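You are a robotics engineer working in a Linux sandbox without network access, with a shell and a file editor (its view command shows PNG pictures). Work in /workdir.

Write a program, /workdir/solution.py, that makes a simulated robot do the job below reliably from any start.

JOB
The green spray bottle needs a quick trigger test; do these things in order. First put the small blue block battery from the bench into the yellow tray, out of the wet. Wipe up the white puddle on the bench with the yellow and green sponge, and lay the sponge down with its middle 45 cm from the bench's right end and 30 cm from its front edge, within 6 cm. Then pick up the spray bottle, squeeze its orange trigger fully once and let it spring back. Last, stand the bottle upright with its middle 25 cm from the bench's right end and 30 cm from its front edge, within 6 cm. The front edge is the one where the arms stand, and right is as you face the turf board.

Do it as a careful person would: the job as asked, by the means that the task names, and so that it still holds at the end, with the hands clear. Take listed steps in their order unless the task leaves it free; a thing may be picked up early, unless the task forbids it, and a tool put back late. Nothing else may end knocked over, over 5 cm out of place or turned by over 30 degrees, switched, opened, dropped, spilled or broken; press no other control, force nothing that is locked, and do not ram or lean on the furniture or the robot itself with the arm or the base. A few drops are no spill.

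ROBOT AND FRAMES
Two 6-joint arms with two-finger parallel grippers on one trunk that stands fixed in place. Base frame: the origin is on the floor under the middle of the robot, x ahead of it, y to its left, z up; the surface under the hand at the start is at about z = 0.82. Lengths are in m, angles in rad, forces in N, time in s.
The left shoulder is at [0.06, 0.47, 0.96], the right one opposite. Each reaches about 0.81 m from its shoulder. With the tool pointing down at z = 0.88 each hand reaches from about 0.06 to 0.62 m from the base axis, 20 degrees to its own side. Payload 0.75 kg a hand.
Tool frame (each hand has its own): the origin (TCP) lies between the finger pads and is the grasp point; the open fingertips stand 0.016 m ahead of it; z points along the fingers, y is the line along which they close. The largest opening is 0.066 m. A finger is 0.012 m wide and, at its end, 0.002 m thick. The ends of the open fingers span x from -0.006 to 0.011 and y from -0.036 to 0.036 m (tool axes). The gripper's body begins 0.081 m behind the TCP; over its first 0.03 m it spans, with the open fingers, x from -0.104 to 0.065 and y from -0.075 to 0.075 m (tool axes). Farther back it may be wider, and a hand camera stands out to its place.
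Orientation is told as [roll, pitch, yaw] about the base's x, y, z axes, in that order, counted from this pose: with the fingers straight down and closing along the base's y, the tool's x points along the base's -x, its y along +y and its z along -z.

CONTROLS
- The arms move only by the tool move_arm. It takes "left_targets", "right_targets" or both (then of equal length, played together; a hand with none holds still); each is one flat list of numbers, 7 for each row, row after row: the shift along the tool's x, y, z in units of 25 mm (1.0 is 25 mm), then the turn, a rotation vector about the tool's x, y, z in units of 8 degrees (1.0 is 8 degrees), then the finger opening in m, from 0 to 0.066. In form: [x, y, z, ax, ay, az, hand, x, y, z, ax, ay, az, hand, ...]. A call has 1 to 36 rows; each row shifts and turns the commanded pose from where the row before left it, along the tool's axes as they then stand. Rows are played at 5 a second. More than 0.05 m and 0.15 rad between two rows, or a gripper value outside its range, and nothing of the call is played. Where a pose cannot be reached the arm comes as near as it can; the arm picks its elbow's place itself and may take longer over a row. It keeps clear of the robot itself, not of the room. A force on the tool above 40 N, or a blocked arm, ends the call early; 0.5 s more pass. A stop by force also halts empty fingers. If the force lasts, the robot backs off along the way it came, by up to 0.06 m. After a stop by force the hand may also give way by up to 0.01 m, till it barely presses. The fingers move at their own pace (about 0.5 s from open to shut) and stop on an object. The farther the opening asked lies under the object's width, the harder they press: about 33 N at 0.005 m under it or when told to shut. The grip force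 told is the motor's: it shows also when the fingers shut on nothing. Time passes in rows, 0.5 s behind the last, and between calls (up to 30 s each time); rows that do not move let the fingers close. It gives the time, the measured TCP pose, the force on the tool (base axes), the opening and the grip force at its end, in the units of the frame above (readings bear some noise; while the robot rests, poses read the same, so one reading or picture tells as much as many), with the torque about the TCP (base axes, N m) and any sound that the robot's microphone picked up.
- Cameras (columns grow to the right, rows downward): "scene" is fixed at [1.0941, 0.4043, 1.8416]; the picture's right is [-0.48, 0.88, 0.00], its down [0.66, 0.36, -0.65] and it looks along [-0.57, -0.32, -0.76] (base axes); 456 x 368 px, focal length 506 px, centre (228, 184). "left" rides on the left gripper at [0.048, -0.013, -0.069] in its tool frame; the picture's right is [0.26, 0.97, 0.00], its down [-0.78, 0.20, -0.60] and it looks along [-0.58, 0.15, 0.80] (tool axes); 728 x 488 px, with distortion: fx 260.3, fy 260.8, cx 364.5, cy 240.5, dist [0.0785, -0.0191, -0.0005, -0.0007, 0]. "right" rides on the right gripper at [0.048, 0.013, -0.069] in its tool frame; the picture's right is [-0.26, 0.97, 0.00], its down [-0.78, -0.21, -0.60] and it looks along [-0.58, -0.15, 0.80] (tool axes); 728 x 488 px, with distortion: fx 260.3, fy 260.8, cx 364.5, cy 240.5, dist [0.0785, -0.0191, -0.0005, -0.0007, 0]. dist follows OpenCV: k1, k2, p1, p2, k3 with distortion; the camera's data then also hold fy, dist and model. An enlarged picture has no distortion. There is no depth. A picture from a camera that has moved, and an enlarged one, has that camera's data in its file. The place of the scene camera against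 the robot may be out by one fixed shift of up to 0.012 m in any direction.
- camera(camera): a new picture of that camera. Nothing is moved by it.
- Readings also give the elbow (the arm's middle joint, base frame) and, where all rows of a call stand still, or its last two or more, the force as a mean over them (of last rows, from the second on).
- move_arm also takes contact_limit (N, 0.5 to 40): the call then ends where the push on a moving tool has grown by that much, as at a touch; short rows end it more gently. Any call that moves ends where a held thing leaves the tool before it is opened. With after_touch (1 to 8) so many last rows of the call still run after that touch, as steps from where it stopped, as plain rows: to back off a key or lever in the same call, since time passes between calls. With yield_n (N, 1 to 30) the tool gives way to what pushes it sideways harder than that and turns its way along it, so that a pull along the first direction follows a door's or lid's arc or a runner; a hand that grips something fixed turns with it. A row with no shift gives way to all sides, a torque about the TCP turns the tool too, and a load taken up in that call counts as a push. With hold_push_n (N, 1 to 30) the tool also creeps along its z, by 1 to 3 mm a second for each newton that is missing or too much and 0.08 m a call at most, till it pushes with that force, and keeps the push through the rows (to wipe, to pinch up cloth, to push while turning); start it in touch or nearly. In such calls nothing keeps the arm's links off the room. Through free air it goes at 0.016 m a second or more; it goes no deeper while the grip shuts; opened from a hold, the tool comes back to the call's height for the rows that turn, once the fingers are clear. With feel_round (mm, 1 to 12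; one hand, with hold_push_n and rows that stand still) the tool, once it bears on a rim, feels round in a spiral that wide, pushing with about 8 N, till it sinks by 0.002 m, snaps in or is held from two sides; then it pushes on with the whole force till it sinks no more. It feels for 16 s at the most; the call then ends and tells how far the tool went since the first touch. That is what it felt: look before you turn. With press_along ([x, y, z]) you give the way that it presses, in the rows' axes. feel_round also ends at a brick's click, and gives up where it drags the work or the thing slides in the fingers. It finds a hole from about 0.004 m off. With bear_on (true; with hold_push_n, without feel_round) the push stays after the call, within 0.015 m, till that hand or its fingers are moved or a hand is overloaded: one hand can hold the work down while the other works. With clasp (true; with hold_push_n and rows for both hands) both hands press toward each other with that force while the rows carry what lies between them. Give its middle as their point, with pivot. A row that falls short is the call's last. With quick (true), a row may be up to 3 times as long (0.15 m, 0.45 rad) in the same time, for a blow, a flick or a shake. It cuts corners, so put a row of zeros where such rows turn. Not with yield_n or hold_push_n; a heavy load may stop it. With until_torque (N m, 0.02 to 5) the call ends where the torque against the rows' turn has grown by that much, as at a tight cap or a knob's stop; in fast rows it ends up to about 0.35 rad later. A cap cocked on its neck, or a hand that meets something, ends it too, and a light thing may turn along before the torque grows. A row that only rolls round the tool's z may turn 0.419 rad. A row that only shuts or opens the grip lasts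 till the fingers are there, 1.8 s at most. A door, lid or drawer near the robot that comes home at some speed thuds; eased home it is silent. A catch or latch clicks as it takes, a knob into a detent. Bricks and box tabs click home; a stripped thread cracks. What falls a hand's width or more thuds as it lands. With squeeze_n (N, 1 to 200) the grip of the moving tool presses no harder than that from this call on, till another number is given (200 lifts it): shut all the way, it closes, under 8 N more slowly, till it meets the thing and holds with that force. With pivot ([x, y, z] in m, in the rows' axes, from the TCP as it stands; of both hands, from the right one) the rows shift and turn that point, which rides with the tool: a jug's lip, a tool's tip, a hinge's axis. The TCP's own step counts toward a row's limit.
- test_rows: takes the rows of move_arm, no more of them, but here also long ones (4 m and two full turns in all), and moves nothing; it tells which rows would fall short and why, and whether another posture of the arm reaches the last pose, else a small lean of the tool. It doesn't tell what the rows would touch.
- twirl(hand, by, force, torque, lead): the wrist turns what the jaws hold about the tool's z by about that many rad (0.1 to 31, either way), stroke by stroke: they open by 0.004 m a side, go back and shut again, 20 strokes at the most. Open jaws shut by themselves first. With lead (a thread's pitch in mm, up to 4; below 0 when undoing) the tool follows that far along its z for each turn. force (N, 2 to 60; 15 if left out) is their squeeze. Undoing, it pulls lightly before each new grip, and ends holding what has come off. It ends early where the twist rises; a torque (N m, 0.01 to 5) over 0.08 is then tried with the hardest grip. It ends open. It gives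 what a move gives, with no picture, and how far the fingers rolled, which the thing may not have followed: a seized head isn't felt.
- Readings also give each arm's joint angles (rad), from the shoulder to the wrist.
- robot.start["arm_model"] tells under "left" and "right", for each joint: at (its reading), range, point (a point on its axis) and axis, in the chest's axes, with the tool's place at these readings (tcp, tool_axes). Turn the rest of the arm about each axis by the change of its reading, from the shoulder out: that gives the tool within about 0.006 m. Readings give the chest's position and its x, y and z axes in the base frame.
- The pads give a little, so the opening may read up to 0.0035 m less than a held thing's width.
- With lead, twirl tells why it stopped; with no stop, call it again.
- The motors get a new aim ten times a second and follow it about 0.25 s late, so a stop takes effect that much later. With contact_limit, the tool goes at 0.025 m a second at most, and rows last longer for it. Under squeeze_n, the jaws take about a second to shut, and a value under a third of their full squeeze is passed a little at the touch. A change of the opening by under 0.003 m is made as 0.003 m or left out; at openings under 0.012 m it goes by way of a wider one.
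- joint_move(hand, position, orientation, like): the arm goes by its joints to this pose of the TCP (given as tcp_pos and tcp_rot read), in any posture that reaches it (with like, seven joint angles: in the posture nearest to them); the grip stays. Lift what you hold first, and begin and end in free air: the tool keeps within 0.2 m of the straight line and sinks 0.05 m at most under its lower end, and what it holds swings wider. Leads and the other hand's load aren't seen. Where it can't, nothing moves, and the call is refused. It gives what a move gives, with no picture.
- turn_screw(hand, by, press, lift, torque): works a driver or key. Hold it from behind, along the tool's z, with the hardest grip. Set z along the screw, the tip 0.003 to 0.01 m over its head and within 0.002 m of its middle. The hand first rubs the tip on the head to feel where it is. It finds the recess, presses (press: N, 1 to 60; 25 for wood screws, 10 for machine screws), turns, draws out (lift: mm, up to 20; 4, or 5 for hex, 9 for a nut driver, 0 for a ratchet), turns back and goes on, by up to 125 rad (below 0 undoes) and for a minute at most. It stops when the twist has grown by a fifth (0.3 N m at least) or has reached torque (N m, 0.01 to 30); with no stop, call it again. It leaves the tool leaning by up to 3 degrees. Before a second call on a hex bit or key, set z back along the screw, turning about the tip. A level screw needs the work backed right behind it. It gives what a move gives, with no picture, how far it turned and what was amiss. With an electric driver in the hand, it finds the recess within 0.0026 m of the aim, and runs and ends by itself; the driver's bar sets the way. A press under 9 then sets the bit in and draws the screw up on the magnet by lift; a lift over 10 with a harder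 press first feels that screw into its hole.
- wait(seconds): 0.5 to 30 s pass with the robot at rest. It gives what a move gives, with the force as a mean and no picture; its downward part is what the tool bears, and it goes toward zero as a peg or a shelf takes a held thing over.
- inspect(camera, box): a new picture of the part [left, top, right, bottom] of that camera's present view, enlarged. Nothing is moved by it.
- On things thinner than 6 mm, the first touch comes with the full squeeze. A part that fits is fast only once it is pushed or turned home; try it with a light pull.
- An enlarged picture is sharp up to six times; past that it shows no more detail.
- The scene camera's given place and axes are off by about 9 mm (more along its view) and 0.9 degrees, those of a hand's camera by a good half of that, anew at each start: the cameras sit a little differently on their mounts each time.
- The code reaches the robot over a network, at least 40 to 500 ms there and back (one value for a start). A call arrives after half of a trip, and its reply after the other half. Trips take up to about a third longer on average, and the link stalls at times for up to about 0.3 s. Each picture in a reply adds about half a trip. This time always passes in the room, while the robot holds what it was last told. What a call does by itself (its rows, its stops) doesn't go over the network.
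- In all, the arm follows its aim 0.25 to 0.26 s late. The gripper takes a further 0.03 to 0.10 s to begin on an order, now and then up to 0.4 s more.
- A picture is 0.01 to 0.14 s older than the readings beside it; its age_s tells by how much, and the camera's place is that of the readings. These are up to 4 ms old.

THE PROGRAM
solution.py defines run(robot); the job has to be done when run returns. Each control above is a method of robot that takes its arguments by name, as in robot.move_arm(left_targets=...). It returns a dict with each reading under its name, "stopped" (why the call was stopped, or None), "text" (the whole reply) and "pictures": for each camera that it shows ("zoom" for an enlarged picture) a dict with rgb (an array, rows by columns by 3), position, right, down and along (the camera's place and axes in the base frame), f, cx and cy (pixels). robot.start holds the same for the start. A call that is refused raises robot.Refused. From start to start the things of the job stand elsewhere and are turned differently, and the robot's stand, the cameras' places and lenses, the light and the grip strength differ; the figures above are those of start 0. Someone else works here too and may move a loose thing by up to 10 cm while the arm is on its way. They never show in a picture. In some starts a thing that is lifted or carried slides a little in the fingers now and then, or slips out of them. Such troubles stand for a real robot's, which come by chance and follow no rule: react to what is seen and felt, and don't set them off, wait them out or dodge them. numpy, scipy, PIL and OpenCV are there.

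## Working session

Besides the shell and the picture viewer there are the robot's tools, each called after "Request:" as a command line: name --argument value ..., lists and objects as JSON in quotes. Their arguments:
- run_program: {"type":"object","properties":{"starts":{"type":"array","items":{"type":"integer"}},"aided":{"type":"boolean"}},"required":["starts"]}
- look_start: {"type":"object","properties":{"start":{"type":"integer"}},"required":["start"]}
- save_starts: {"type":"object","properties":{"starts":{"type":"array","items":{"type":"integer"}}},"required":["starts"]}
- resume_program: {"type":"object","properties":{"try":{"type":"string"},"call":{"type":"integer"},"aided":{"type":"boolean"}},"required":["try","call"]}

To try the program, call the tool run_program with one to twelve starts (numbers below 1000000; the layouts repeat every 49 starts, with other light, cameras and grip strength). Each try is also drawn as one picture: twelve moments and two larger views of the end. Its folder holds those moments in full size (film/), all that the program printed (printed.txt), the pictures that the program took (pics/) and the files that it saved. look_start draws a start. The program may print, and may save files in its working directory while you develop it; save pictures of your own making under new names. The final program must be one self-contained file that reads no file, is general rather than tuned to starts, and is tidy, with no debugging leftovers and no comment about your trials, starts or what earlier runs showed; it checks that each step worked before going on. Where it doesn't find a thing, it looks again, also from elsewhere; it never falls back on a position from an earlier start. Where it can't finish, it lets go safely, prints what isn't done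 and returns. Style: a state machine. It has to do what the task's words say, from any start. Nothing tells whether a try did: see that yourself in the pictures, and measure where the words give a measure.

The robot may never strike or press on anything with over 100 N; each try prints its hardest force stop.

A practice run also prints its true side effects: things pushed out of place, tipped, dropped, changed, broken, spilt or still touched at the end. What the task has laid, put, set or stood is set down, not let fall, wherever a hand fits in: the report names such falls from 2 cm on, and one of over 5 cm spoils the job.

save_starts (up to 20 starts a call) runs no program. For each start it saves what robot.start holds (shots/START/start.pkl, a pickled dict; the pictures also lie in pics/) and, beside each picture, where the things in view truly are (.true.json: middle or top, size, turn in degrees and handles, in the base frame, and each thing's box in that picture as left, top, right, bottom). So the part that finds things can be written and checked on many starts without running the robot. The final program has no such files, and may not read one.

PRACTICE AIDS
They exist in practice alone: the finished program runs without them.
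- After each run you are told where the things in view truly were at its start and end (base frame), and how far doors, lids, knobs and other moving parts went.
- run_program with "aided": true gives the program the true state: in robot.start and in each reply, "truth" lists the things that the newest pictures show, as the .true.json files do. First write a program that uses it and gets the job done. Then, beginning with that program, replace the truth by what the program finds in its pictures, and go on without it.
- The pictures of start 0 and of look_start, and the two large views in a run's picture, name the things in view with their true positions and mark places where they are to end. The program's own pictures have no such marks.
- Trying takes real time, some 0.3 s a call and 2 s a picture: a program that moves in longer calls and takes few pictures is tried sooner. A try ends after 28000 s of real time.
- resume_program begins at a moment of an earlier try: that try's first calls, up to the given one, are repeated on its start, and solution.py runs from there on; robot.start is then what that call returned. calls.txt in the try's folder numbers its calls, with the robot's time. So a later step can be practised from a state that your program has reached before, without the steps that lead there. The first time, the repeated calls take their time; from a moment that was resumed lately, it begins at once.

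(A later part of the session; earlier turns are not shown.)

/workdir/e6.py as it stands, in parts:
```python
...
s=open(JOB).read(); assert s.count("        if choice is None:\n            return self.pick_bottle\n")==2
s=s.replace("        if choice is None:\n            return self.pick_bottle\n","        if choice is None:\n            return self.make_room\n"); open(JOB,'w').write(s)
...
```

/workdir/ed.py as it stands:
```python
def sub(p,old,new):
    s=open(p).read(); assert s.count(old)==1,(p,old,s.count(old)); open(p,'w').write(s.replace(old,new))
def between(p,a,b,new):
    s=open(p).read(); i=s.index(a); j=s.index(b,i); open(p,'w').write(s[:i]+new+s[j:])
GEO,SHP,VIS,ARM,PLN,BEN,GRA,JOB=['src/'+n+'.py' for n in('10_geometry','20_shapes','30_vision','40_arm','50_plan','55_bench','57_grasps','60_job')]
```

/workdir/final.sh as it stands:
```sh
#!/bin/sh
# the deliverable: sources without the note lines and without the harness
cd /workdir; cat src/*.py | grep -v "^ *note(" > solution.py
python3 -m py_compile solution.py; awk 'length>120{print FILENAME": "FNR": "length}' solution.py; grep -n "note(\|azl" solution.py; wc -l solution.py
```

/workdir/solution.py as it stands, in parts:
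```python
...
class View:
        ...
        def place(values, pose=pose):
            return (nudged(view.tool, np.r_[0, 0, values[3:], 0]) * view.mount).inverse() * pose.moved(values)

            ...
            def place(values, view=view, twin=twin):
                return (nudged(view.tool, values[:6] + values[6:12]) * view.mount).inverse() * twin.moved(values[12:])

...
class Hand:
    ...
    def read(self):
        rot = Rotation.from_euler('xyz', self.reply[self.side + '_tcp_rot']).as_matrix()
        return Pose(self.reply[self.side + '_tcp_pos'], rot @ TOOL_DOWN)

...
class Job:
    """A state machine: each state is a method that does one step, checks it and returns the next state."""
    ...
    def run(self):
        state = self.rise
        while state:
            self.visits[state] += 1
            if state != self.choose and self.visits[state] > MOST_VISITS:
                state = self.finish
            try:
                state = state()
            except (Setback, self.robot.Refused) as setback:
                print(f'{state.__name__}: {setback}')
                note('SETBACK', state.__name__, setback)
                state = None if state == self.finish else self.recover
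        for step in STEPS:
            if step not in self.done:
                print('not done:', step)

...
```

Request:
run_program --starts '[224,225,226,227,228,229,230,231,232,233,234,235]'

```text
start 224: the program ran to its end; ended at 293 s after 157 calls; force stops 0; side effects: none; picture: runs/040_start224/film.png
truly, at the start (base frame, m): block battery middle [0.441, -0.065, 0.828], turned -173.0 degrees; samples tray middle [0.511, 0.261, 0.84], turned 130.0 degrees; sponge middle [0.315, 0.263, 0.836]; small spray bottle trigger middle [0.326, -0.145, 1.0], turned to -0.0 degrees (shut 0.0, open 20.0); small spray bottle middle [0.357, -0.14, 0.932], turned 8.0 degrees; barbed joiner middle [0.506, 0.217, 0.831], turned 138.0 degrees; barbed end stop middle [0.463, 0.272, 0.831], turned 120.0 degrees; barbed tee middle [0.511, 0.297, 0.831], turned 130.0 degrees; barbed elbow middle [0.553, 0.247, 0.831], turned 130.0 degrees; catch cup middle [0.669, 0.14, 0.868], turned -90.0 degrees; sprinkler cap with the green nozzle middle [0.684, 0.035, 0.911], turned -90.0 degrees; sprinkler cap with the brown nozzle middle [0.679, -0.035, 0.946], turned -90.0 degrees; sprinkler riser with the green nozzle middle [0.684, 0.035, 0.882], slid to -0.0 (shut 0.0, open 0.045); pipe offcut middle [0.354, 0.45, 0.828], turned -90.0 degrees; sprinkler riser with the brown nozzle middle [0.679, -0.035, 0.9], slid to -0.0 (shut 0.0, open 0.08); short pop-up sprinkler middle [0.684, 0.035, 0.862], turned -90.0 degrees
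truly, at the end (base frame, m): block battery middle [0.515, 0.253, 0.831], turned -139.0 degrees; samples tray middle [0.513, 0.26, 0.84], turned 130.0 degrees; sponge middle [0.494, 0.048, 0.836]; bench top top [0.565, 0.37, 0.82], turned -90.0 degrees; small spray bottle trigger middle [0.455, -0.175, 1.0], turned to -0.0 degrees (shut 0.0, open 20.0); small spray bottle middle [0.481, -0.159, 0.932], turned 31.0 degrees; pipe offcut middle [0.354, 0.45, 0.828], turned -90.0 degrees; barbed end stop middle [0.466, 0.271, 0.831], turned 120.0 degrees; barbed tee middle [0.513, 0.296, 0.831], turned 130.0 degrees; barbed joiner middle [0.508, 0.216, 0.831], turned 138.0 degrees; barbed elbow middle [0.555, 0.245, 0.831], turned 130.0 degrees
truly, parts that move: small spray bottle trigger turns from 0 (shut) to 20 (open) degrees: -0 at the start, -0 to 20 on the way, -0 at the end; sprinkler riser with the green nozzle slides from 0 (shut) to 45 (open) mm: -0 at the start, -0 to -0 on the way, -0 at the end; sprinkler riser with the brown nozzle slides from 0 (shut) to 80 (open) mm: -0 at the start, -0 to -0 on the way, -0 at the end; red mains valve lever turns from 0 (shut) to 90 (open) degrees: -0 at the start, -0 to -0 on the way, -0 at the end

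start 225: the program ran to its end; ended at 271 s after 153 calls; force stops 0; side effects: none; picture: runs/040_start225/film.png
truly, at the start (base frame, m): block battery middle [0.548, -0.049, 0.828], turned -39.0 degrees; samples tray middle [0.541, 0.364, 0.84], turned -75.0 degrees; sponge middle [0.465, 0.142, 0.836]; bench top top [0.615, 0.37, 0.82], turned -90.0 degrees; small spray bottle trigger middle [0.414, -0.151, 1.0], turned to -0.0 degrees (shut 0.0, open 20.0); small spray bottle middle [0.421, -0.121, 0.932], turned 76.0 degrees; barbed tee middle [0.526, 0.331, 0.831], turned -75.0 degrees; barbed elbow middle [0.509, 0.394, 0.831], turned -75.0 degrees; barbed end stop middle [0.58, 0.334, 0.831], turned -85.0 degrees; pipe offcut middle [0.405, 0.45, 0.828], turned -90.0 degrees; barbed joiner middle [0.564, 0.401, 0.831], turned -67.0 degrees; catch cup middle [0.72, 0.14, 0.868], turned -90.0 degrees; sprinkler cap with the green nozzle middle [0.735, 0.035, 0.911], turned -90.0 degrees; sprinkler cap with the brown nozzle middle [0.73, -0.035, 0.946], turned -90.0 degrees; sprinkler riser with the green nozzle middle [0.735, 0.035, 0.882], slid to -0.0 (shut 0.0, open 0.045); catch cup middle [0.73, 0.24, 0.868], turned -90.0 degrees
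truly, at the end (base frame, m): block battery middle [0.55, 0.367, 0.831], turned 13.0 degrees; samples tray middle [0.543, 0.362, 0.84], turned -75.0 degrees; sponge middle [0.536, 0.046, 0.836]; bench top top [0.615, 0.37, 0.82], turned -90.0 degrees; small spray bottle trigger middle [0.488, -0.186, 1.0], turned to -0.0 degrees (shut 0.0, open 20.0); small spray bottle middle [0.514, -0.17, 0.932], turned 30.0 degrees; pipe offcut middle [0.405, 0.45, 0.828], turned -90.0 degrees; barbed elbow middle [0.511, 0.393, 0.831], turned -75.0 degrees; measuring jug middle [0.36, 0.685, 0.892], turned -90.0 degrees; barbed tee middle [0.526, 0.329, 0.831], turned -84.0 degrees; barbed joiner middle [0.566, 0.4, 0.831], turned -67.0 degrees; barbed end stop middle [0.582, 0.333, 0.831], turned -87.0 degrees
truly, parts that move: small spray bottle trigger turns from 0 (shut) to 20 (open) degrees: -0 at the start, -0 to 20 on the way, -0 at the end; sprinkler riser with the green nozzle slides from 0 (shut) to 45 (open) mm: -0 at the start, -0 to -0 on the way, -0 at the end; sprinkler riser with the brown nozzle slides from 0 (shut) to 80 (open) mm: -0 at the start, -0 to -0 on the way, -0 at the end

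start 226: the program ran to its end; ended at 269 s after 157 calls; force stops 0; side effects: none; picture: runs/040_start226/film.png
truly, at the start (base frame, m): block battery middle [0.501, 0.055, 0.828], turned 17.0 degrees; samples tray middle [0.505, 0.263, 0.84], turned -14.0 degrees; sponge middle [0.372, 0.086, 0.836]; bench top top [0.615, 0.32, 0.82], turned -90.0 degrees; small spray bottle trigger middle [0.382, -0.255, 1.0], turned to -0.0 degrees (shut 0.0, open 20.0); small spray bottle middle [0.355, -0.27, 0.932], turned -150.0 degrees; measuring jug middle [0.36, 0.635, 0.892], turned -90.0 degrees; insulating tape middle [0.545, 0.635, 0.829], turned -90.0 degrees; cross screwdriver middle [0.545, 0.82, 0.835], turned -86.0 degrees; pipe offcut middle [0.396, 0.4, 0.828], turned -90.0 degrees; station module middle [0.656, 0.68, 0.837], turned -93.0 degrees; station module middle [0.668, 0.744, 0.837], turned -76.0 degrees; station module middle [0.653, 0.81, 0.837], turned -96.0 degrees; filter head middle [0.716, -0.18, 0.917], turned -90.0 degrees; station module middle [0.663, 0.875, 0.837], turned -82.0 degrees; sprinkler cap with the brown nozzle middle [0.721, -0.085, 0.946], turned -90.0 degrees
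truly, at the end (base frame, m): block battery middle [0.5, 0.267, 0.831], turned 1.0 degrees; samples tray middle [0.506, 0.262, 0.84], turned -14.0 degrees; sponge middle [0.528, -0.015, 0.836]; bench top top [0.615, 0.32, 0.82], turned -90.0 degrees; small spray bottle trigger middle [0.571, -0.183, 1.0], turned to -0.0 degrees (shut 0.0, open 20.0); small spray bottle middle [0.544, -0.199, 0.932], turned -150.0 degrees; pipe offcut middle [0.396, 0.4, 0.828], turned -90.0 degrees; barbed joiner middle [0.485, 0.301, 0.831], turned -4.0 degrees; barbed elbow middle [0.464, 0.249, 0.831], turned -14.0 degrees; barbed end stop middle [0.551, 0.281, 0.831], turned -24.0 degrees; barbed tee middle [0.528, 0.233, 0.831], turned -14.0 degrees
truly, parts that move: small spray bottle trigger turns from 0 (shut) to 20 (open) degrees: -0 at the start, -0 to 20 on the way, -0 at the end; sprinkler riser with the brown nozzle slides from 0 (shut) to 80 (open) mm: -0 at the start, -0 to -0 on the way, -0 at the end; sprinkler riser with the green nozzle slides from 0 (shut) to 45 (open) mm: -0 at the start, -0 to -0 on the way, -0 at the end

start 227: the program ran to its end; ended at 235 s after 148 calls; force stops 0; side effects: none; picture: runs/040_start227/film.png
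truly, at the start (base frame, m): block battery middle [0.568, -0.033, 0.828], turned -172.0 degrees; samples tray middle [0.531, 0.249, 0.84], turned 22.0 degrees; sponge middle [0.314, 0.056, 0.836]; bench top top [0.615, 0.32, 0.82], turned -90.0 degrees; small spray bottle trigger middle [0.295, -0.248, 1.0], turned to -0.0 degrees (shut 0.0, open 20.0); small spray bottle middle [0.292, -0.218, 0.932], turned 96.0 degrees; measuring jug middle [0.36, 0.635, 0.892], turned -90.0 degrees; insulating tape middle [0.545, 0.635, 0.829], turned -90.0 degrees; cross screwdriver middle [0.545, 0.82, 0.835], turned -86.0 degrees; pipe offcut middle [0.404, 0.4, 0.828], turned -90.0 degrees; station module middle [0.656, 0.68, 0.837], turned -93.0 degrees; station module middle [0.668, 0.744, 0.837], turned -76.0 degrees; station module middle [0.653, 0.81, 0.837], turned -96.0 degrees; station module middle [0.663, 0.875, 0.837], turned -82.0 degrees
truly, at the end (base frame, m): block battery middle [0.53, 0.245, 0.831], turned -127.0 degrees; samples tray middle [0.532, 0.248, 0.84], turned 22.0 degrees; sponge middle [0.529, -0.017, 0.836]; bench top top [0.615, 0.32, 0.82], turned -90.0 degrees; small spray bottle trigger middle [0.578, -0.182, 1.0], turned to -0.0 degrees (shut 0.0, open 20.0); small spray bottle middle [0.551, -0.197, 0.932], turned -151.0 degrees; pipe offcut middle [0.404, 0.4, 0.828], turned -90.0 degrees; measuring jug middle [0.36, 0.635, 0.892], turned -90.0 degrees; barbed joiner middle [0.492, 0.267, 0.831], turned 30.0 degrees; barbed elbow middle [0.505, 0.213, 0.831], turned 22.0 degrees; barbed end stop middle [0.557, 0.29, 0.831], turned 12.0 degrees; barbed tee middle [0.566, 0.238, 0.831], turned 23.0 degrees
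truly, parts that move: small spray bottle trigger turns from 0 (shut) to 20 (open) degrees: -0 at the start, -0 to 20 on the way, -0 at the end; sprinkler riser with the brown nozzle slides from 0 (shut) to 80 (open) mm: -0 at the start, -0 to -0 on the way, -0 at the end; sprinkler riser with the green nozzle slides from 0 (shut) to 45 (open) mm: -0 at the start, -0 to -0 on the way, -0 at the end

start 228: the program ran to its end; ended at 266 s after 165 calls; force stops 0; side effects: none; picture: runs/040_start228/film.png
truly, at the start (base frame, m): block battery middle [0.634, 0.074, 0.828], turned -23.0 degrees; samples tray middle [0.51, 0.339, 0.84], turned -2.0 degrees; sponge middle [0.281, 0.115, 0.836]; bench top top [0.615, 0.37, 0.82], turned -90.0 degrees; small spray bottle trigger middle [0.441, -0.26, 1.0], turned to -0.0 degrees (shut 0.0, open 20.0); small spray bottle middle [0.453, -0.232, 0.932], turned 67.0 degrees; measuring jug middle [0.36, 0.685, 0.892], turned -90.0 degrees; insulating tape middle [0.545, 0.685, 0.829], turned -90.0 degrees; cross screwdriver middle [0.545, 0.87, 0.835], turned -86.0 degrees; pipe offcut middle [0.403, 0.45, 0.828], turned -90.0 degrees; station module middle [0.656, 0.73, 0.837], turned -93.0 degrees; station module middle [0.668, 0.794, 0.837], turned -76.0 degrees; station module middle [0.653, 0.86, 0.837], turned -96.0 degrees; filter head middle [0.723, -0.13, 0.917], turned -90.0 degrees; barbed joiner middle [0.481, 0.372, 0.831], turned 6.0 degrees; sprinkler cap with the brown nozzle middle [0.728, -0.035, 0.946], turned -90.0 degrees
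truly, at the end (base frame, m): block battery middle [0.501, 0.333, 0.831], turned -90.0 degrees; samples tray middle [0.513, 0.337, 0.84], turned -2.0 degrees; sponge middle [0.55, 0.053, 0.836]; bench top top [0.615, 0.37, 0.82], turned -90.0 degrees; small spray bottle trigger middle [0.477, -0.189, 1.0], turned to -0.0 degrees (shut 0.0, open 20.0); small spray bottle middle [0.503, -0.174, 0.932], turned 30.0 degrees; pipe offcut middle [0.403, 0.45, 0.828], turned -90.0 degrees; barbed elbow middle [0.472, 0.315, 0.831], turned 7.0 degrees; barbed joiner middle [0.484, 0.37, 0.831], turned 6.0 degrees; barbed tee middle [0.54, 0.314, 0.831], turned -2.0 degrees; barbed end stop middle [0.553, 0.366, 0.831], turned -12.0 degrees
truly, parts that move: small spray bottle trigger turns from 0 (shut) to 20 (open) degrees: -0 at the start, -0 to 20 on the way, -0 at the end; sprinkler riser with the brown nozzle slides from 0 (shut) to 80 (open) mm: -0 at the start, -0 to -0 on the way, -0 at the end; sprinkler riser with the green nozzle slides from 0 (shut) to 45 (open) mm: -0 at the start, -0 to -0 on the way, -0 at the end

start 229: the program ran to its end; ended at 262 s after 152 calls; force stops 0; side effects: none; picture: runs/040_start229/film.png
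truly, at the start (base frame, m): block battery middle [0.544, 0.005, 0.828], turned 58.0 degrees; samples tray middle [0.58, 0.275, 0.84], turned -104.0 degrees; sponge middle [0.379, 0.239, 0.836]; bench top top [0.615, 0.32, 0.82], turned -90.0 degrees; small spray bottle trigger middle [0.354, -0.222, 1.0], turned to -0.0 degrees (shut 0.0, open 20.0); small spray bottle middle [0.331, -0.243, 0.932], turned -137.0 degrees; barbed tee middle [0.551, 0.253, 0.831], turned -104.0 degrees; pipe offcut middle [0.398, 0.4, 0.828], turned -90.0 degrees; barbed end stop middle [0.599, 0.23, 0.831], turned -114.0 degrees; barbed elbow middle [0.567, 0.317, 0.831], turned -104.0 degrees; barbed joiner middle [0.618, 0.296, 0.831], turned -96.0 degrees; filter head middle [0.718, -0.18, 0.917], turned -90.0 degrees; sprinkler cap with the brown nozzle middle [0.723, -0.085, 0.946], turned -90.0 degrees; catch cup middle [0.713, 0.09, 0.868], turned -90.0 degrees; sprinkler riser with the brown nozzle middle [0.723, -0.085, 0.9], slid to -0.0 (shut 0.0, open 0.08); catch cup middle [0.723, 0.19, 0.868], turned -90.0 degrees
truly, at the end (base frame, m): block battery middle [0.578, 0.284, 0.831], turned 76.0 degrees; samples tray middle [0.583, 0.275, 0.84], turned -104.0 degrees; sponge middle [0.535, -0.01, 0.836]; bench top top [0.615, 0.32, 0.82], turned -90.0 degrees; small spray bottle trigger middle [0.566, -0.18, 1.0], turned to -0.0 degrees (shut 0.0, open 20.0); small spray bottle middle [0.54, -0.195, 0.932], turned -150.0 degrees; pipe offcut middle [0.398, 0.4, 0.828], turned -90.0 degrees; measuring jug middle [0.36, 0.635, 0.892], turned -90.0 degrees; barbed elbow middle [0.569, 0.317, 0.831], turned -107.0 degrees; barbed tee middle [0.553, 0.254, 0.831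], turned -99.0 degrees
truly, parts that move: small spray bottle trigger turns from 0 (shut) to 20 (open) degrees: -0 at the start, -0 to 20 on the way, -0 at the end; sprinkler riser with the brown nozzle slides from 0 (shut) to 80 (open) mm: -0 at the start, -0 to -0 on the way, -0 at the end; sprinkler riser with the green nozzle slides from 0 (shut) to 45 (open) mm: -0 at the start, -0 to -0 on the way, -0 at the end

start 230: the program ran to its end; ended at 375 s after 192 calls; force stops 0; side effects: none; picture: runs/040_start230/film.png
truly, at the start (base frame, m): block battery middle [0.635, 0.108, 0.828], turned -161.0 degrees; samples tray middle [0.571, 0.339, 0.84], turned 35.0 degrees; sponge middle [0.411, 0.307, 0.836]; bench top top [0.665, 0.42, 0.82], turned -90.0 degrees; small spray bottle trigger middle [0.509, -0.106, 1.0], turned to -0.0 degrees (shut 0.0, open 20.0); small spray bottle middle [0.497, -0.078, 0.932], turned 113.0 degrees; barbed elbow middle [0.553, 0.298, 0.831], turned 35.0 degrees; barbed joiner middle [0.528, 0.348, 0.831], turned 43.0 degrees
truly, at the end (base frame, m): block battery middle [0.568, 0.33, 0.831], turned -144.0 degrees; samples tray middle [0.572, 0.338, 0.84], turned 35.0 degrees; sponge middle [0.596, 0.109, 0.836]; bench top top [0.665, 0.42, 0.82], turned -90.0 degrees; small spray bottle trigger middle [0.603, -0.088, 1.0], turned to -0.0 degrees (shut 0.0, open 20.0); small spray bottle middle [0.577, -0.104, 0.932], turned -148.0 degrees; pipe offcut middle [0.468, 0.5, 0.828], turned -90.0 degrees; barbed joiner middle [0.529, 0.347, 0.831], turned 43.0 degrees; barbed elbow middle [0.555, 0.298, 0.831], turned 35.0 degrees; barbed end stop middle [0.587, 0.385, 0.831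], turned 25.0 degrees; barbed tee middle [0.608, 0.336, 0.831], turned 37.0 degrees
truly, parts that move: small spray bottle trigger turns from 0 (shut) to 20 (open) degrees: -0 at the start, -0 to 20 on the way, -0 at the end; sprinkler riser with the green nozzle slides from 0 (shut) to 45 (open) mm: -0 at the start, -0 to -0 on the way, -0 at the end; sprinkler riser with the brown nozzle slides from 0 (shut) to 80 (open) mm: -0 at the start, -0 to -0 on the way, -0 at the end; drip line bleed lever turns from 0 (shut) to 90 (open) degrees: 0 at the start, 0 to 0 on the way, 0 at the end; blue tap lever turns from 0 (shut) to 90 (open) degrees: 0 at the start, 0 to 0 on the way, 0 at the end; station five bleed lever turns from 0 (shut) to 90 (open) degrees: 0 at the start, 0 to 0 on the way, 0 at the end

start 231: the program ran to its end; ended at 457 s after 264 calls; force stops 0; side effects: none; picture: runs/040_start231/film.png
truly, at the start (base frame, m): block battery middle [0.622, -0.123, 0.828], turned -119.0 degrees; samples tray middle [0.632, 0.274, 0.84], turned 143.0 degrees; sponge middle [0.352, 0.068, 0.836]; bench top top [0.665, 0.32, 0.82], turned -90.0 degrees; small spray bottle trigger middle [0.468, -0.169, 1.0], turned to -0.0 degrees (shut 0.0, open 20.0); small spray bottle middle [0.463, -0.2, 0.932], turned -99.0 degrees; barbed end stop middle [0.583, 0.274, 0.831], turned 133.0 degrees
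truly, at the end (base frame, m): block battery middle [0.64, 0.271, 0.831], turned 68.0 degrees; samples tray middle [0.635, 0.277, 0.84], turned 144.0 degrees; sponge middle [0.576, 0.01, 0.836]; bench top top [0.665, 0.32, 0.82], turned -90.0 degrees; small spray bottle trigger middle [0.627, -0.191, 1.0], turned to -0.0 degrees (shut 0.0, open 20.0); small spray bottle middle [0.6, -0.206, 0.932], turned -151.0 degrees; pipe offcut middle [0.462, 0.4, 0.828], turned -90.0 degrees; measuring jug middle [0.41, 0.635, 0.892], turned -90.0 degrees; barbed end stop middle [0.586, 0.276, 0.831], turned 134.0 degrees
truly, parts that move: small spray bottle trigger turns from 0 (shut) to 20 (open) degrees: -0 at the start, -0 to 20 on the way, -0 at the end; sprinkler riser with the brown nozzle slides from 0 (shut) to 80 (open) mm: -0 at the start, -0 to -0 on the way, -0 at the end; sprinkler riser with the green nozzle slides from 0 (shut) to 45 (open) mm: -0 at the start, -0 to -0 on the way, -0 at the end; drip line bleed lever turns from 0 (shut) to 90 (open) degrees: 0 at the start, 0 to 0 on the way, 0 at the end
pick_battery: the jaws missed the battery

start 232: the program ran to its end; ended at 289 s after 149 calls; force stops 0; side effects: none; picture: runs/040_start232/film.png
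truly, at the start (base frame, m): block battery middle [0.51, 0.029, 0.828], turned -37.0 degrees; samples tray middle [0.436, 0.256, 0.84], turned 11.0 degrees; sponge middle [0.254, 0.217, 0.836]; bench top top [0.565, 0.37, 0.82], turned -90.0 degrees; small spray bottle trigger middle [0.297, -0.246, 1.0], turned to -0.0 degrees (shut 0.0, open 20.0); small spray bottle middle [0.315, -0.27, 0.932], turned -53.0 degrees; barbed elbow middle [0.403, 0.226, 0.831], turned 11.0 degrees; barbed tee middle [0.468, 0.239, 0.831], turned 11.0 degrees; barbed joiner middle [0.4, 0.282, 0.831], turned 19.0 degrees; barbed end stop middle [0.469, 0.292, 0.831], turned 1.0 degrees; filter head middle [0.662, -0.13, 0.917], turned -90.0 degrees; sprinkler cap with the green nozzle middle [0.672, 0.035, 0.911], turned -90.0 degrees; sprinkler cap with the brown nozzle middle [0.667, -0.035, 0.946], turned -90.0 degrees; catch cup middle [0.657, 0.14, 0.868], turned -90.0 degrees; sprinkler riser with the green nozzle middle [0.672, 0.035, 0.882], slid to -0.0 (shut 0.0, open 0.045); sprinkler riser with the brown nozzle middle [0.667, -0.035, 0.9], slid to -0.0 (shut 0.0, open 0.08)
truly, at the end (base frame, m): block battery middle [0.432, 0.25, 0.831], turned -95.0 degrees; samples tray middle [0.438, 0.255, 0.84], turned 11.0 degrees; sponge middle [0.496, 0.048, 0.836]; bench top top [0.565, 0.37, 0.82], turned -90.0 degrees; small spray bottle trigger middle [0.517, -0.144, 1.0], turned to -0.0 degrees (shut 0.0, open 20.0); small spray bottle middle [0.49, -0.159, 0.933], turned -151.0 degrees; pipe offcut middle [0.342, 0.45, 0.828], turned -90.0 degrees; barbed joiner middle [0.402, 0.281, 0.831], turned 19.0 degrees; barbed elbow middle [0.405, 0.225, 0.831], turned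 11.0 degrees; barbed end stop middle [0.47, 0.291, 0.831], turned 1.0 degrees; barbed tee middle [0.473, 0.237, 0.831], turned -2.0 degrees
truly, parts that move: small spray bottle trigger turns from 0 (shut) to 20 (open) degrees: -0 at the start, -0 to 20 on the way, -0 at the end; sprinkler riser with the green nozzle slides from 0 (shut) to 45 (open) mm: -0 at the start, -0 to -0 on the way, -0 at the end; sprinkler riser with the brown nozzle slides from 0 (shut) to 80 (open) mm: -0 at the start, -0 to -0 on the way, -0 at the end

start 233: the program ran to its end; ended at 293 s after 182 calls; force stops 0; side effects: none; picture: runs/040_start233/film.png
truly, at the start (base frame, m): block battery middle [0.662, -0.103, 0.828], turned -90.0 degrees; samples tray middle [0.485, 0.21, 0.84], turned -168.0 degrees; sponge middle [0.281, 0.056, 0.836]; bench top top [0.615, 0.27, 0.82], turned -90.0 degrees; small spray bottle trigger middle [0.31, -0.27, 1.0], turned to -0.0 degrees (shut 0.0, open 20.0); small spray bottle middle [0.283, -0.286, 0.932], turned -149.0 degrees; barbed end stop middle [0.453, 0.173, 0.831], turned -178.0 degrees; barbed tee middle [0.453, 0.227, 0.831], turned -168.0 degrees; barbed joiner middle [0.521, 0.185, 0.831], turned -160.0 degrees; barbed elbow middle [0.517, 0.24, 0.831], turned -168.0 degrees; pipe offcut middle [0.418, 0.35, 0.828], turned -90.0 degrees
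truly, at the end (base frame, m): block battery middle [0.501, 0.213, 0.831], turned -136.0 degrees; samples tray middle [0.488, 0.209, 0.84], turned -168.0 degrees; sponge middle [0.528, -0.037, 0.836]; bench top top [0.615, 0.27, 0.82], turned -90.0 degrees; small spray bottle trigger middle [0.568, -0.231, 1.0], turned to -0.0 degrees (shut 0.0, open 20.0); small spray bottle middle [0.542, -0.247, 0.932], turned -150.0 degrees; measuring jug middle [0.36, 0.585, 0.892], turned -90.0 degrees; pipe offcut middle [0.418, 0.35, 0.828], turned -90.0 degrees; barbed tee middle [0.456, 0.225, 0.831], turned -168.0 degrees; barbed end stop middle [0.456, 0.172, 0.831], turned -178.0 degrees; barbed elbow middle [0.52, 0.239, 0.831], turned -168.0 degrees; barbed joiner middle [0.524, 0.184, 0.831], turned -160.0 degrees; insulating tape middle [0.545, 0.585, 0.829], turned -90.0 degrees
truly, parts that move: small spray bottle trigger turns from 0 (shut) to 20 (open) degrees: -0 at the start, -0 to 20 on the way, -0 at the end; sprinkler riser with the brown nozzle slides from 0 (shut) to 80 (open) mm: -0 at the start, -0 to -0 on the way, -0 at the end; sprinkler riser with the green nozzle slides from 0 (shut) to 45 (open) mm: -0 at the start, -0 to -0 on the way, -0 at the end

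start 234: the program ran to its end; ended at 284 s after 148 calls; force stops 0; side effects: none; picture: runs/040_start234/film.png
truly, at the start (base frame, m): block battery middle [0.572, 0.024, 0.828], turned -111.0 degrees; samples tray middle [0.528, 0.319, 0.84], turned -61.0 degrees; sponge middle [0.343, 0.167, 0.836]; bench top top [0.615, 0.37, 0.82], turned -90.0 degrees; small spray bottle trigger middle [0.344, -0.305, 1.0], turned to -0.0 degrees (shut 0.0, open 20.0); small spray bottle middle [0.368, -0.285, 0.932], turned 40.0 degrees; barbed tee middle [0.522, 0.283, 0.831], turned -61.0 degrees; barbed elbow middle [0.49, 0.341, 0.831], turned -61.0 degrees; barbed end stop middle [0.573, 0.299, 0.831], turned -71.0 degrees; pipe offcut middle [0.41, 0.45, 0.828], turned -90.0 degrees; barbed joiner middle [0.541, 0.361, 0.831], turned -53.0 degrees
truly, at the end (base frame, m): block battery middle [0.528, 0.324, 0.831], turned -119.0 degrees; samples tray middle [0.532, 0.318, 0.84], turned -61.0 degrees; sponge middle [0.547, 0.051, 0.836]; bench top top [0.615, 0.37, 0.82], turned -90.0 degrees; small spray bottle trigger middle [0.491, -0.185, 1.0], turned to -0.0 degrees (shut 0.0, open 20.0); small spray bottle middle [0.517, -0.169, 0.932], turned 31.0 degrees; pipe offcut middle [0.41, 0.45, 0.828], turned -90.0 degrees; barbed elbow middle [0.493, 0.34, 0.831], turned -61.0 degrees; measuring jug middle [0.36, 0.685, 0.892], turned -90.0 degrees; barbed tee middle [0.525, 0.283, 0.831], turned -61.0 degrees; barbed joiner middle [0.545, 0.36, 0.831], turned -53.0 degrees; barbed end stop middle [0.577, 0.299, 0.831], turned -71.0 degrees
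truly, parts that move: small spray bottle trigger turns from 0 (shut) to 20 (open) degrees: -0 at the start, -0 to 20 on the way, -0 at the end; sprinkler riser with the brown nozzle slides from 0 (shut) to 80 (open) mm: -0 at the start, -0 to -0 on the way, -0 at the end; sprinkler riser with the green nozzle slides from 0 (shut) to 45 (open) mm: -0 at the start, -0 to -0 on the way, -0 at the end

start 235: the program ran to its end; ended at 334 s after 180 calls; force stops 0; side effects: none; picture: runs/040_start235/film.png
truly, at the start (base frame, m): block battery middle [0.652, 0.078, 0.828], turned -82.0 degrees; samples tray middle [0.54, 0.339, 0.84], turned 0.0 degrees; sponge middle [0.333, 0.218, 0.836]; bench top top [0.665, 0.37, 0.82], turned -90.0 degrees; small spray bottle trigger middle [0.428, -0.183, 1.0], turned to -0.0 degrees (shut 0.0, open 20.0); small spray bottle middle [0.448, -0.16, 0.932], turned 49.0 degrees; barbed elbow middle [0.502, 0.316, 0.831], turned 0.0 degrees; barbed joiner middle [0.51, 0.371, 0.831], turned 8.0 degrees; barbed tee middle [0.568, 0.316, 0.831], turned 0.0 degrees; pipe offcut middle [0.418, 0.45, 0.828], turned -90.0 degrees; barbed end stop middle [0.579, 0.368, 0.831], turned -10.0 degrees; catch cup middle [0.733, 0.14, 0.868], turned -90.0 degrees; catch cup middle [0.743, 0.24, 0.868], turned -90.0 degrees; filter head middle [0.738, -0.13, 0.917], turned -90.0 degrees; catch cup middle [0.738, 0.34, 0.868], turned -90.0 degrees; sprinkler cap with the green nozzle middle [0.748, 0.035, 0.911], turned -90.0 degrees
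truly, at the end (base frame, m): block battery middle [0.529, 0.334, 0.831], turned -164.0 degrees; samples tray middle [0.542, 0.338, 0.84], turned 0.0 degrees; sponge middle [0.566, 0.065, 0.836]; bench top top [0.665, 0.37, 0.82], turned -90.0 degrees; small spray bottle trigger middle [0.616, -0.126, 1.0], turned to -0.0 degrees (shut 0.0, open 20.0); small spray bottle middle [0.589, -0.141, 0.932], turned -151.0 degrees; pipe offcut middle [0.418, 0.45, 0.828], turned -90.0 degrees; barbed joiner middle [0.513, 0.37, 0.831], turned 8.0 degrees; barbed elbow middle [0.504, 0.315, 0.831], turned 0.0 degrees; measuring jug middle [0.41, 0.685, 0.892], turned -90.0 degrees; barbed tee middle [0.57, 0.315, 0.831], turned 0.0 degrees; barbed end stop middle [0.581, 0.367, 0.831], turned -10.0 degrees
truly, parts that move: small spray bottle trigger turns from 0 (shut) to 20 (open) degrees: -0 at the start, -0 to 20 on the way, -0 at the end; sprinkler riser with the green nozzle slides from 0 (shut) to 45 (open) mm: -0 at the start, -0 to -0 on the way, -0 at the end; sprinkler riser with the brown nozzle slides from 0 (shut) to 80 (open) mm: -0 at the start, -0 to -0 on the way, -0 at the end
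```

```bash
cd /workdir; grep -B22 -A3 "SETBACK" runs/040_start231/log.txt | grep -v "camera {" | cut -c1-170; grep -h "locate options" runs/040*/log.txt | python3 -c "
import sys
for l in sys.stdin:
    o=eval(l.split('options')[1])
    if len(o)>1 and o[0][0]:
        best=max(o[1:],key=lambda s:s[1])
        d=sum((a-b)**2 for a,b in zip(best[2],o[0][2]))**.5
        if d>4: print(l.strip())
    elif not o[0][0]: print('no in-place',l.strip())
"
```

```text
  #59 107.1 r 6  [0.3231, -0.1251, 1.0729] F [12.7, 15.4, 8.5] w 0.066 0.1 
  #61 110.3 r 10  [0.2758, -0.4023, 1.1156] F [8.3, 4.6, 7.8] w 0.066 0.1 
  #62 112.4 l 7  [0.2572, 0.2058, 1.0931] F [-7.1, 11.4, -9.9] w 0.066 0.0 
  #64 115.6 l 7  [0.4448, 0.2778, 1.0781] F [-14.8, 6.8, -7.9] w 0.066 0.0 
survey {'battery': [0.696, -0.134, 147.219], 'tray': [0.639, 0.271, 143.196], 'sponge': [0.356, 0.063, 132.738], 'bottle': [0.462, -0.355, 14.7]} [13.1, 21.9, 29.3, 15.5,
battery plan right 173.5 az-114 ln45
  #66 119.2 l 8  [0.268, 0.4025, 1.1145] F [8.2, -4.6, 7.6] w 0.066 0.1 
  #67 123.9 r 18  [0.6489, -0.1689, 0.9112] F [-21.6, -10.0, 0.2] w 0.066 0.0 
   locate options [(True, 8.9, [-1.0, 16.0]), (False, 8.9, [-1.0, 16.0])]
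locate battery [ 0.695 -0.118] moved [-0.9 16.3] 0.686 score 8.9 err [-3.   4.3  9.4] [ 4.  -3.5 -0.2]
  #69 126.8 r 10  [0.6836, -0.1302, 0.8667] F [-31.0, -17.7, -0.5] w 0.066 0.0 
   locate options [(True, 10.9, [1.0, -3.0]), (False, 10.9, [1.0, -3.0])]
locate battery [ 0.696 -0.121] moved [ 1.  -3.2] -0.451 score 10.9 err [-3.   4.3  9.8] [ 4.3 -3.6 -0.2]
  #71 129.8 r 10  [0.6967, -0.1274, 0.8394] F [-34.1, -17.9, 1.3] w 0.066 0.0 
  #72 131.2 r 4  [0.6984, -0.1254, 0.8452] F [31.0, 16.7, -2.5] w 0.066 0.1 
  #73 132.9 r 5  [0.6985, -0.1254, 0.844] F [16.6, 9.0, -3.6] w 0.066 0.1 
  #74 134.5 r 3  [0.6981, -0.1261, 0.8442] F [14.0, 7.3, -2.6] w 0.0 25.3 
SETBACK pick_battery the jaws missed the battery
  #75 136.6 r 3  [0.6976, -0.1258, 0.8442] F [-2.4, -0.4, 0.5] w 0.066 0.0 
  #76 138.7 r 7  [0.6847, -0.1339, 0.8958] F [31.1, 15.6, -2.2] w 0.066 0.1 
  #77 143.3 r 18  [0.2747, -0.4025, 1.1106] F [9.1, 4.9, 7.8] w 0.066 0.0 
locate options [(True, 8.0, [-3.0, -11.0]), (False, 3.3, [-30.0, 23.0])]
locate options [(True, 9.3, [1.0, 4.0]), (False, 8.4, [-6.0, 12.0])]
locate options [(True, 12.6, [0.0, 0.0]), (False, 2.1, [-17.0, 3.0])]
locate options [(True, 14.2, [1.0, -1.0]), (False, 2.7, [-5.0, -18.0])]
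no in-place locate options [(False, 4.7, [-19.0, 58.0])]
no in-place locate options [(False, 7.2, [13.0, -77.0])]
locate options [(True, 4.8, [-13.0, 20.0]), (False, 5.5, [-17.0, 65.0])]
locate options [(True, 4.0, [21.0, 0.0]), (False, 11.2, [15.0, -0.0])]
locate options [(True, 9.6, [2.0, 2.0]), (False, 5.6, [18.0, -4.0])]
locate options [(True, 10.7, [0.0, 0.0]), (False, 4.1, [-15.0, 5.0])]
locate options [(True, 1.6, [264.0, -51.0]), (False, 7.4, [72.0, -8.0])]
locate options [(True, 9.5, [-1.0, -1.0]), (False, 3.0, [-41.0, 29.0])]
locate options [(True, 14.2, [-0.0, 0.0]), (False, 2.4, [-6.0, 7.0])]
locate options [(True, 7.7, [2.0, -1.0]), (False, 6.9, [-3.0, 20.0])]
locate options [(True, 9.1, [0.0, 0.0]), (False, 9.2, [-1.0, 4.0])]
locate options [(True, 14.1, [-0.0, -0.0]), (False, 1.6, [-16.0, -4.0])]
locate options [(True, 8.4, [-0.0, -5.0]), (False, 3.7, [-16.0, -21.0])]
```

```bash
cd /workdir; grep -B3 -A12 "(True, 4.8, \[-13" runs/040*/log.txt | grep -v "camera {" | cut -c1-190;  grep -A1 "(True, 1.6, \[264" runs/040*/log.txt | cut -c1-190
```

```text
runs/040_start228/log.txt-tray plan 35.3 [-0.011 -0.     0.026] az-89 ln46
runs/040_start228/log.txt-  #36 60.4 l 16  [0.5033, 0.4142, 0.9422] F [-14.8, -4.0, -0.4] w 0.047 32.7 
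runs/040_start228/log.txt:   locate options [(True, 4.8, [-13.0, 20.0]), (False, 5.5, [-17.0, 65.0])]
runs/040_start228/log.txt-locate tray [0.494 0.341] moved [-13.3  19.6] 4.8 score 4.8 err [-1.5  1.  12.4] [-2.7  2.  -1.9]
runs/040_start228/log.txt-  #38 62.8 l 8  [0.4869, 0.3704, 0.9135] F [17.1, 2.8, -3.5] w 0.047 33.1 
runs/040_start228/log.txt-   locate options [(True, 9.4, [6.0, -4.0]), (False, 9.4, [6.0, -4.0])]
runs/040_start228/log.txt-locate tray [0.5   0.337] moved [ 6.3 -4.2] -2.4 score 9.4 err [-1.5  1.  10.6] [-4.4 -1.  -1.9]
runs/040_start228/log.txt-  #40 65.1 l 7  [0.4915, 0.338, 0.8752] F [-14.9, 2.3, 2.7] w 0.047 32.9 
runs/040_start228/log.txt-in hand battery 0.788 [ 1.5 -0.3  0.1] [-1.6  5.9 -0.8]
runs/040_start228/log.txt-  #42 66.9 l 5  [0.4906, 0.3345, 0.8495] F [1.9, 0.9, 5.4] w 0.047 33.2 
runs/040_start228/log.txt-  #43 68.3 l 4  [0.491, 0.3327, 0.8428] F [3.3, -0.2, 4.4] w 0.047 32.9 
runs/040_start228/log.txt-  #44 69.7 l 4  [0.4917, 0.3319, 0.8388] F [-6.3, 1.7, 8.2] w 0.047 33.2 
runs/040_start228/log.txt-  #45 71.2 l 5  [0.4935, 0.3307, 0.8387] F [-5.0, 3.1, 17.2] w 0.047 32.7 
runs/040_start231/log.txt:   locate options [(True, 1.6, [264.0, -51.0]), (False, 7.4, [72.0, -8.0])]
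runs/040_start231/log.txt-locate battery [ 0.703 -0.139] moved [71.8 -7.7] -4.5 score 7.4 err [-1.4  2.3  0.6] [ 3.5  0.4 -0. ]
```

```bash
cd /workdir; ./final.sh; python3 lint.py; head -12 solution.py; grep -n -i "trial\|start [0-9]\|earlier\|practice\|debug\|truth\|open(\|TODO\|print(" solution.py; cp solution.py old/solution_041.py; cp -r src old/src_041; md5sum solution.py
```

```text
2081 solution.py
undefined set()
from collections import Counter, namedtuple
from contextlib import suppress
from functools import partial
from itertools import product

import cv2
import numpy as np
from scipy.spatial import KDTree
from scipy.spatial.transform import Rotation

BENCH_Z = 0.82
UP = np.array([0.0, 0.0, 1.0])
1560:                print(f'{state.__name__}: {setback}')
1564:                print('not done:', step)
1810:            print('the battery fell into the tray and could not be set down anew')
ff4d6453a1d6a4ca0a866a50babe3fc1  solution.py
```

```bash
cd /workdir; cat > e19.py <<'EOF'
from ed import *
s = open(GEO).read()
open(GEO, 'w').write('''"""Trigger test of a spray bottle, done by two arms that find everything with their hand cameras.

The battery goes into the tray, the puddle is wiped up and the sponge laid in its place; then one hand holds
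the bottle while the other squeezes its trigger, and the bottle is stood in its place. The steps are the states
of Job. After a setback the hands are freed and the bench is looked over anew.
"""
''' + s)
sub(JOB, "except (Setback, self.robot.Refused) as setback:", "except (Setback, self.robot.Refused, LookupError, ValueError) as setback:")
EOF
python3 e19.py; python3 -c "import numpy as np; print(issubclass(np.linalg.LinAlgError, ValueError))"; ./final.sh; python3 lint.py; cp solution.py old/solution_041.py; rm -r old/src_041; cp -r src old/src_041; md5sum solution.py
```

```text
True
2087 solution.py
undefined set()
75db9e812e9609f1104b37869436357c  solution.py
```

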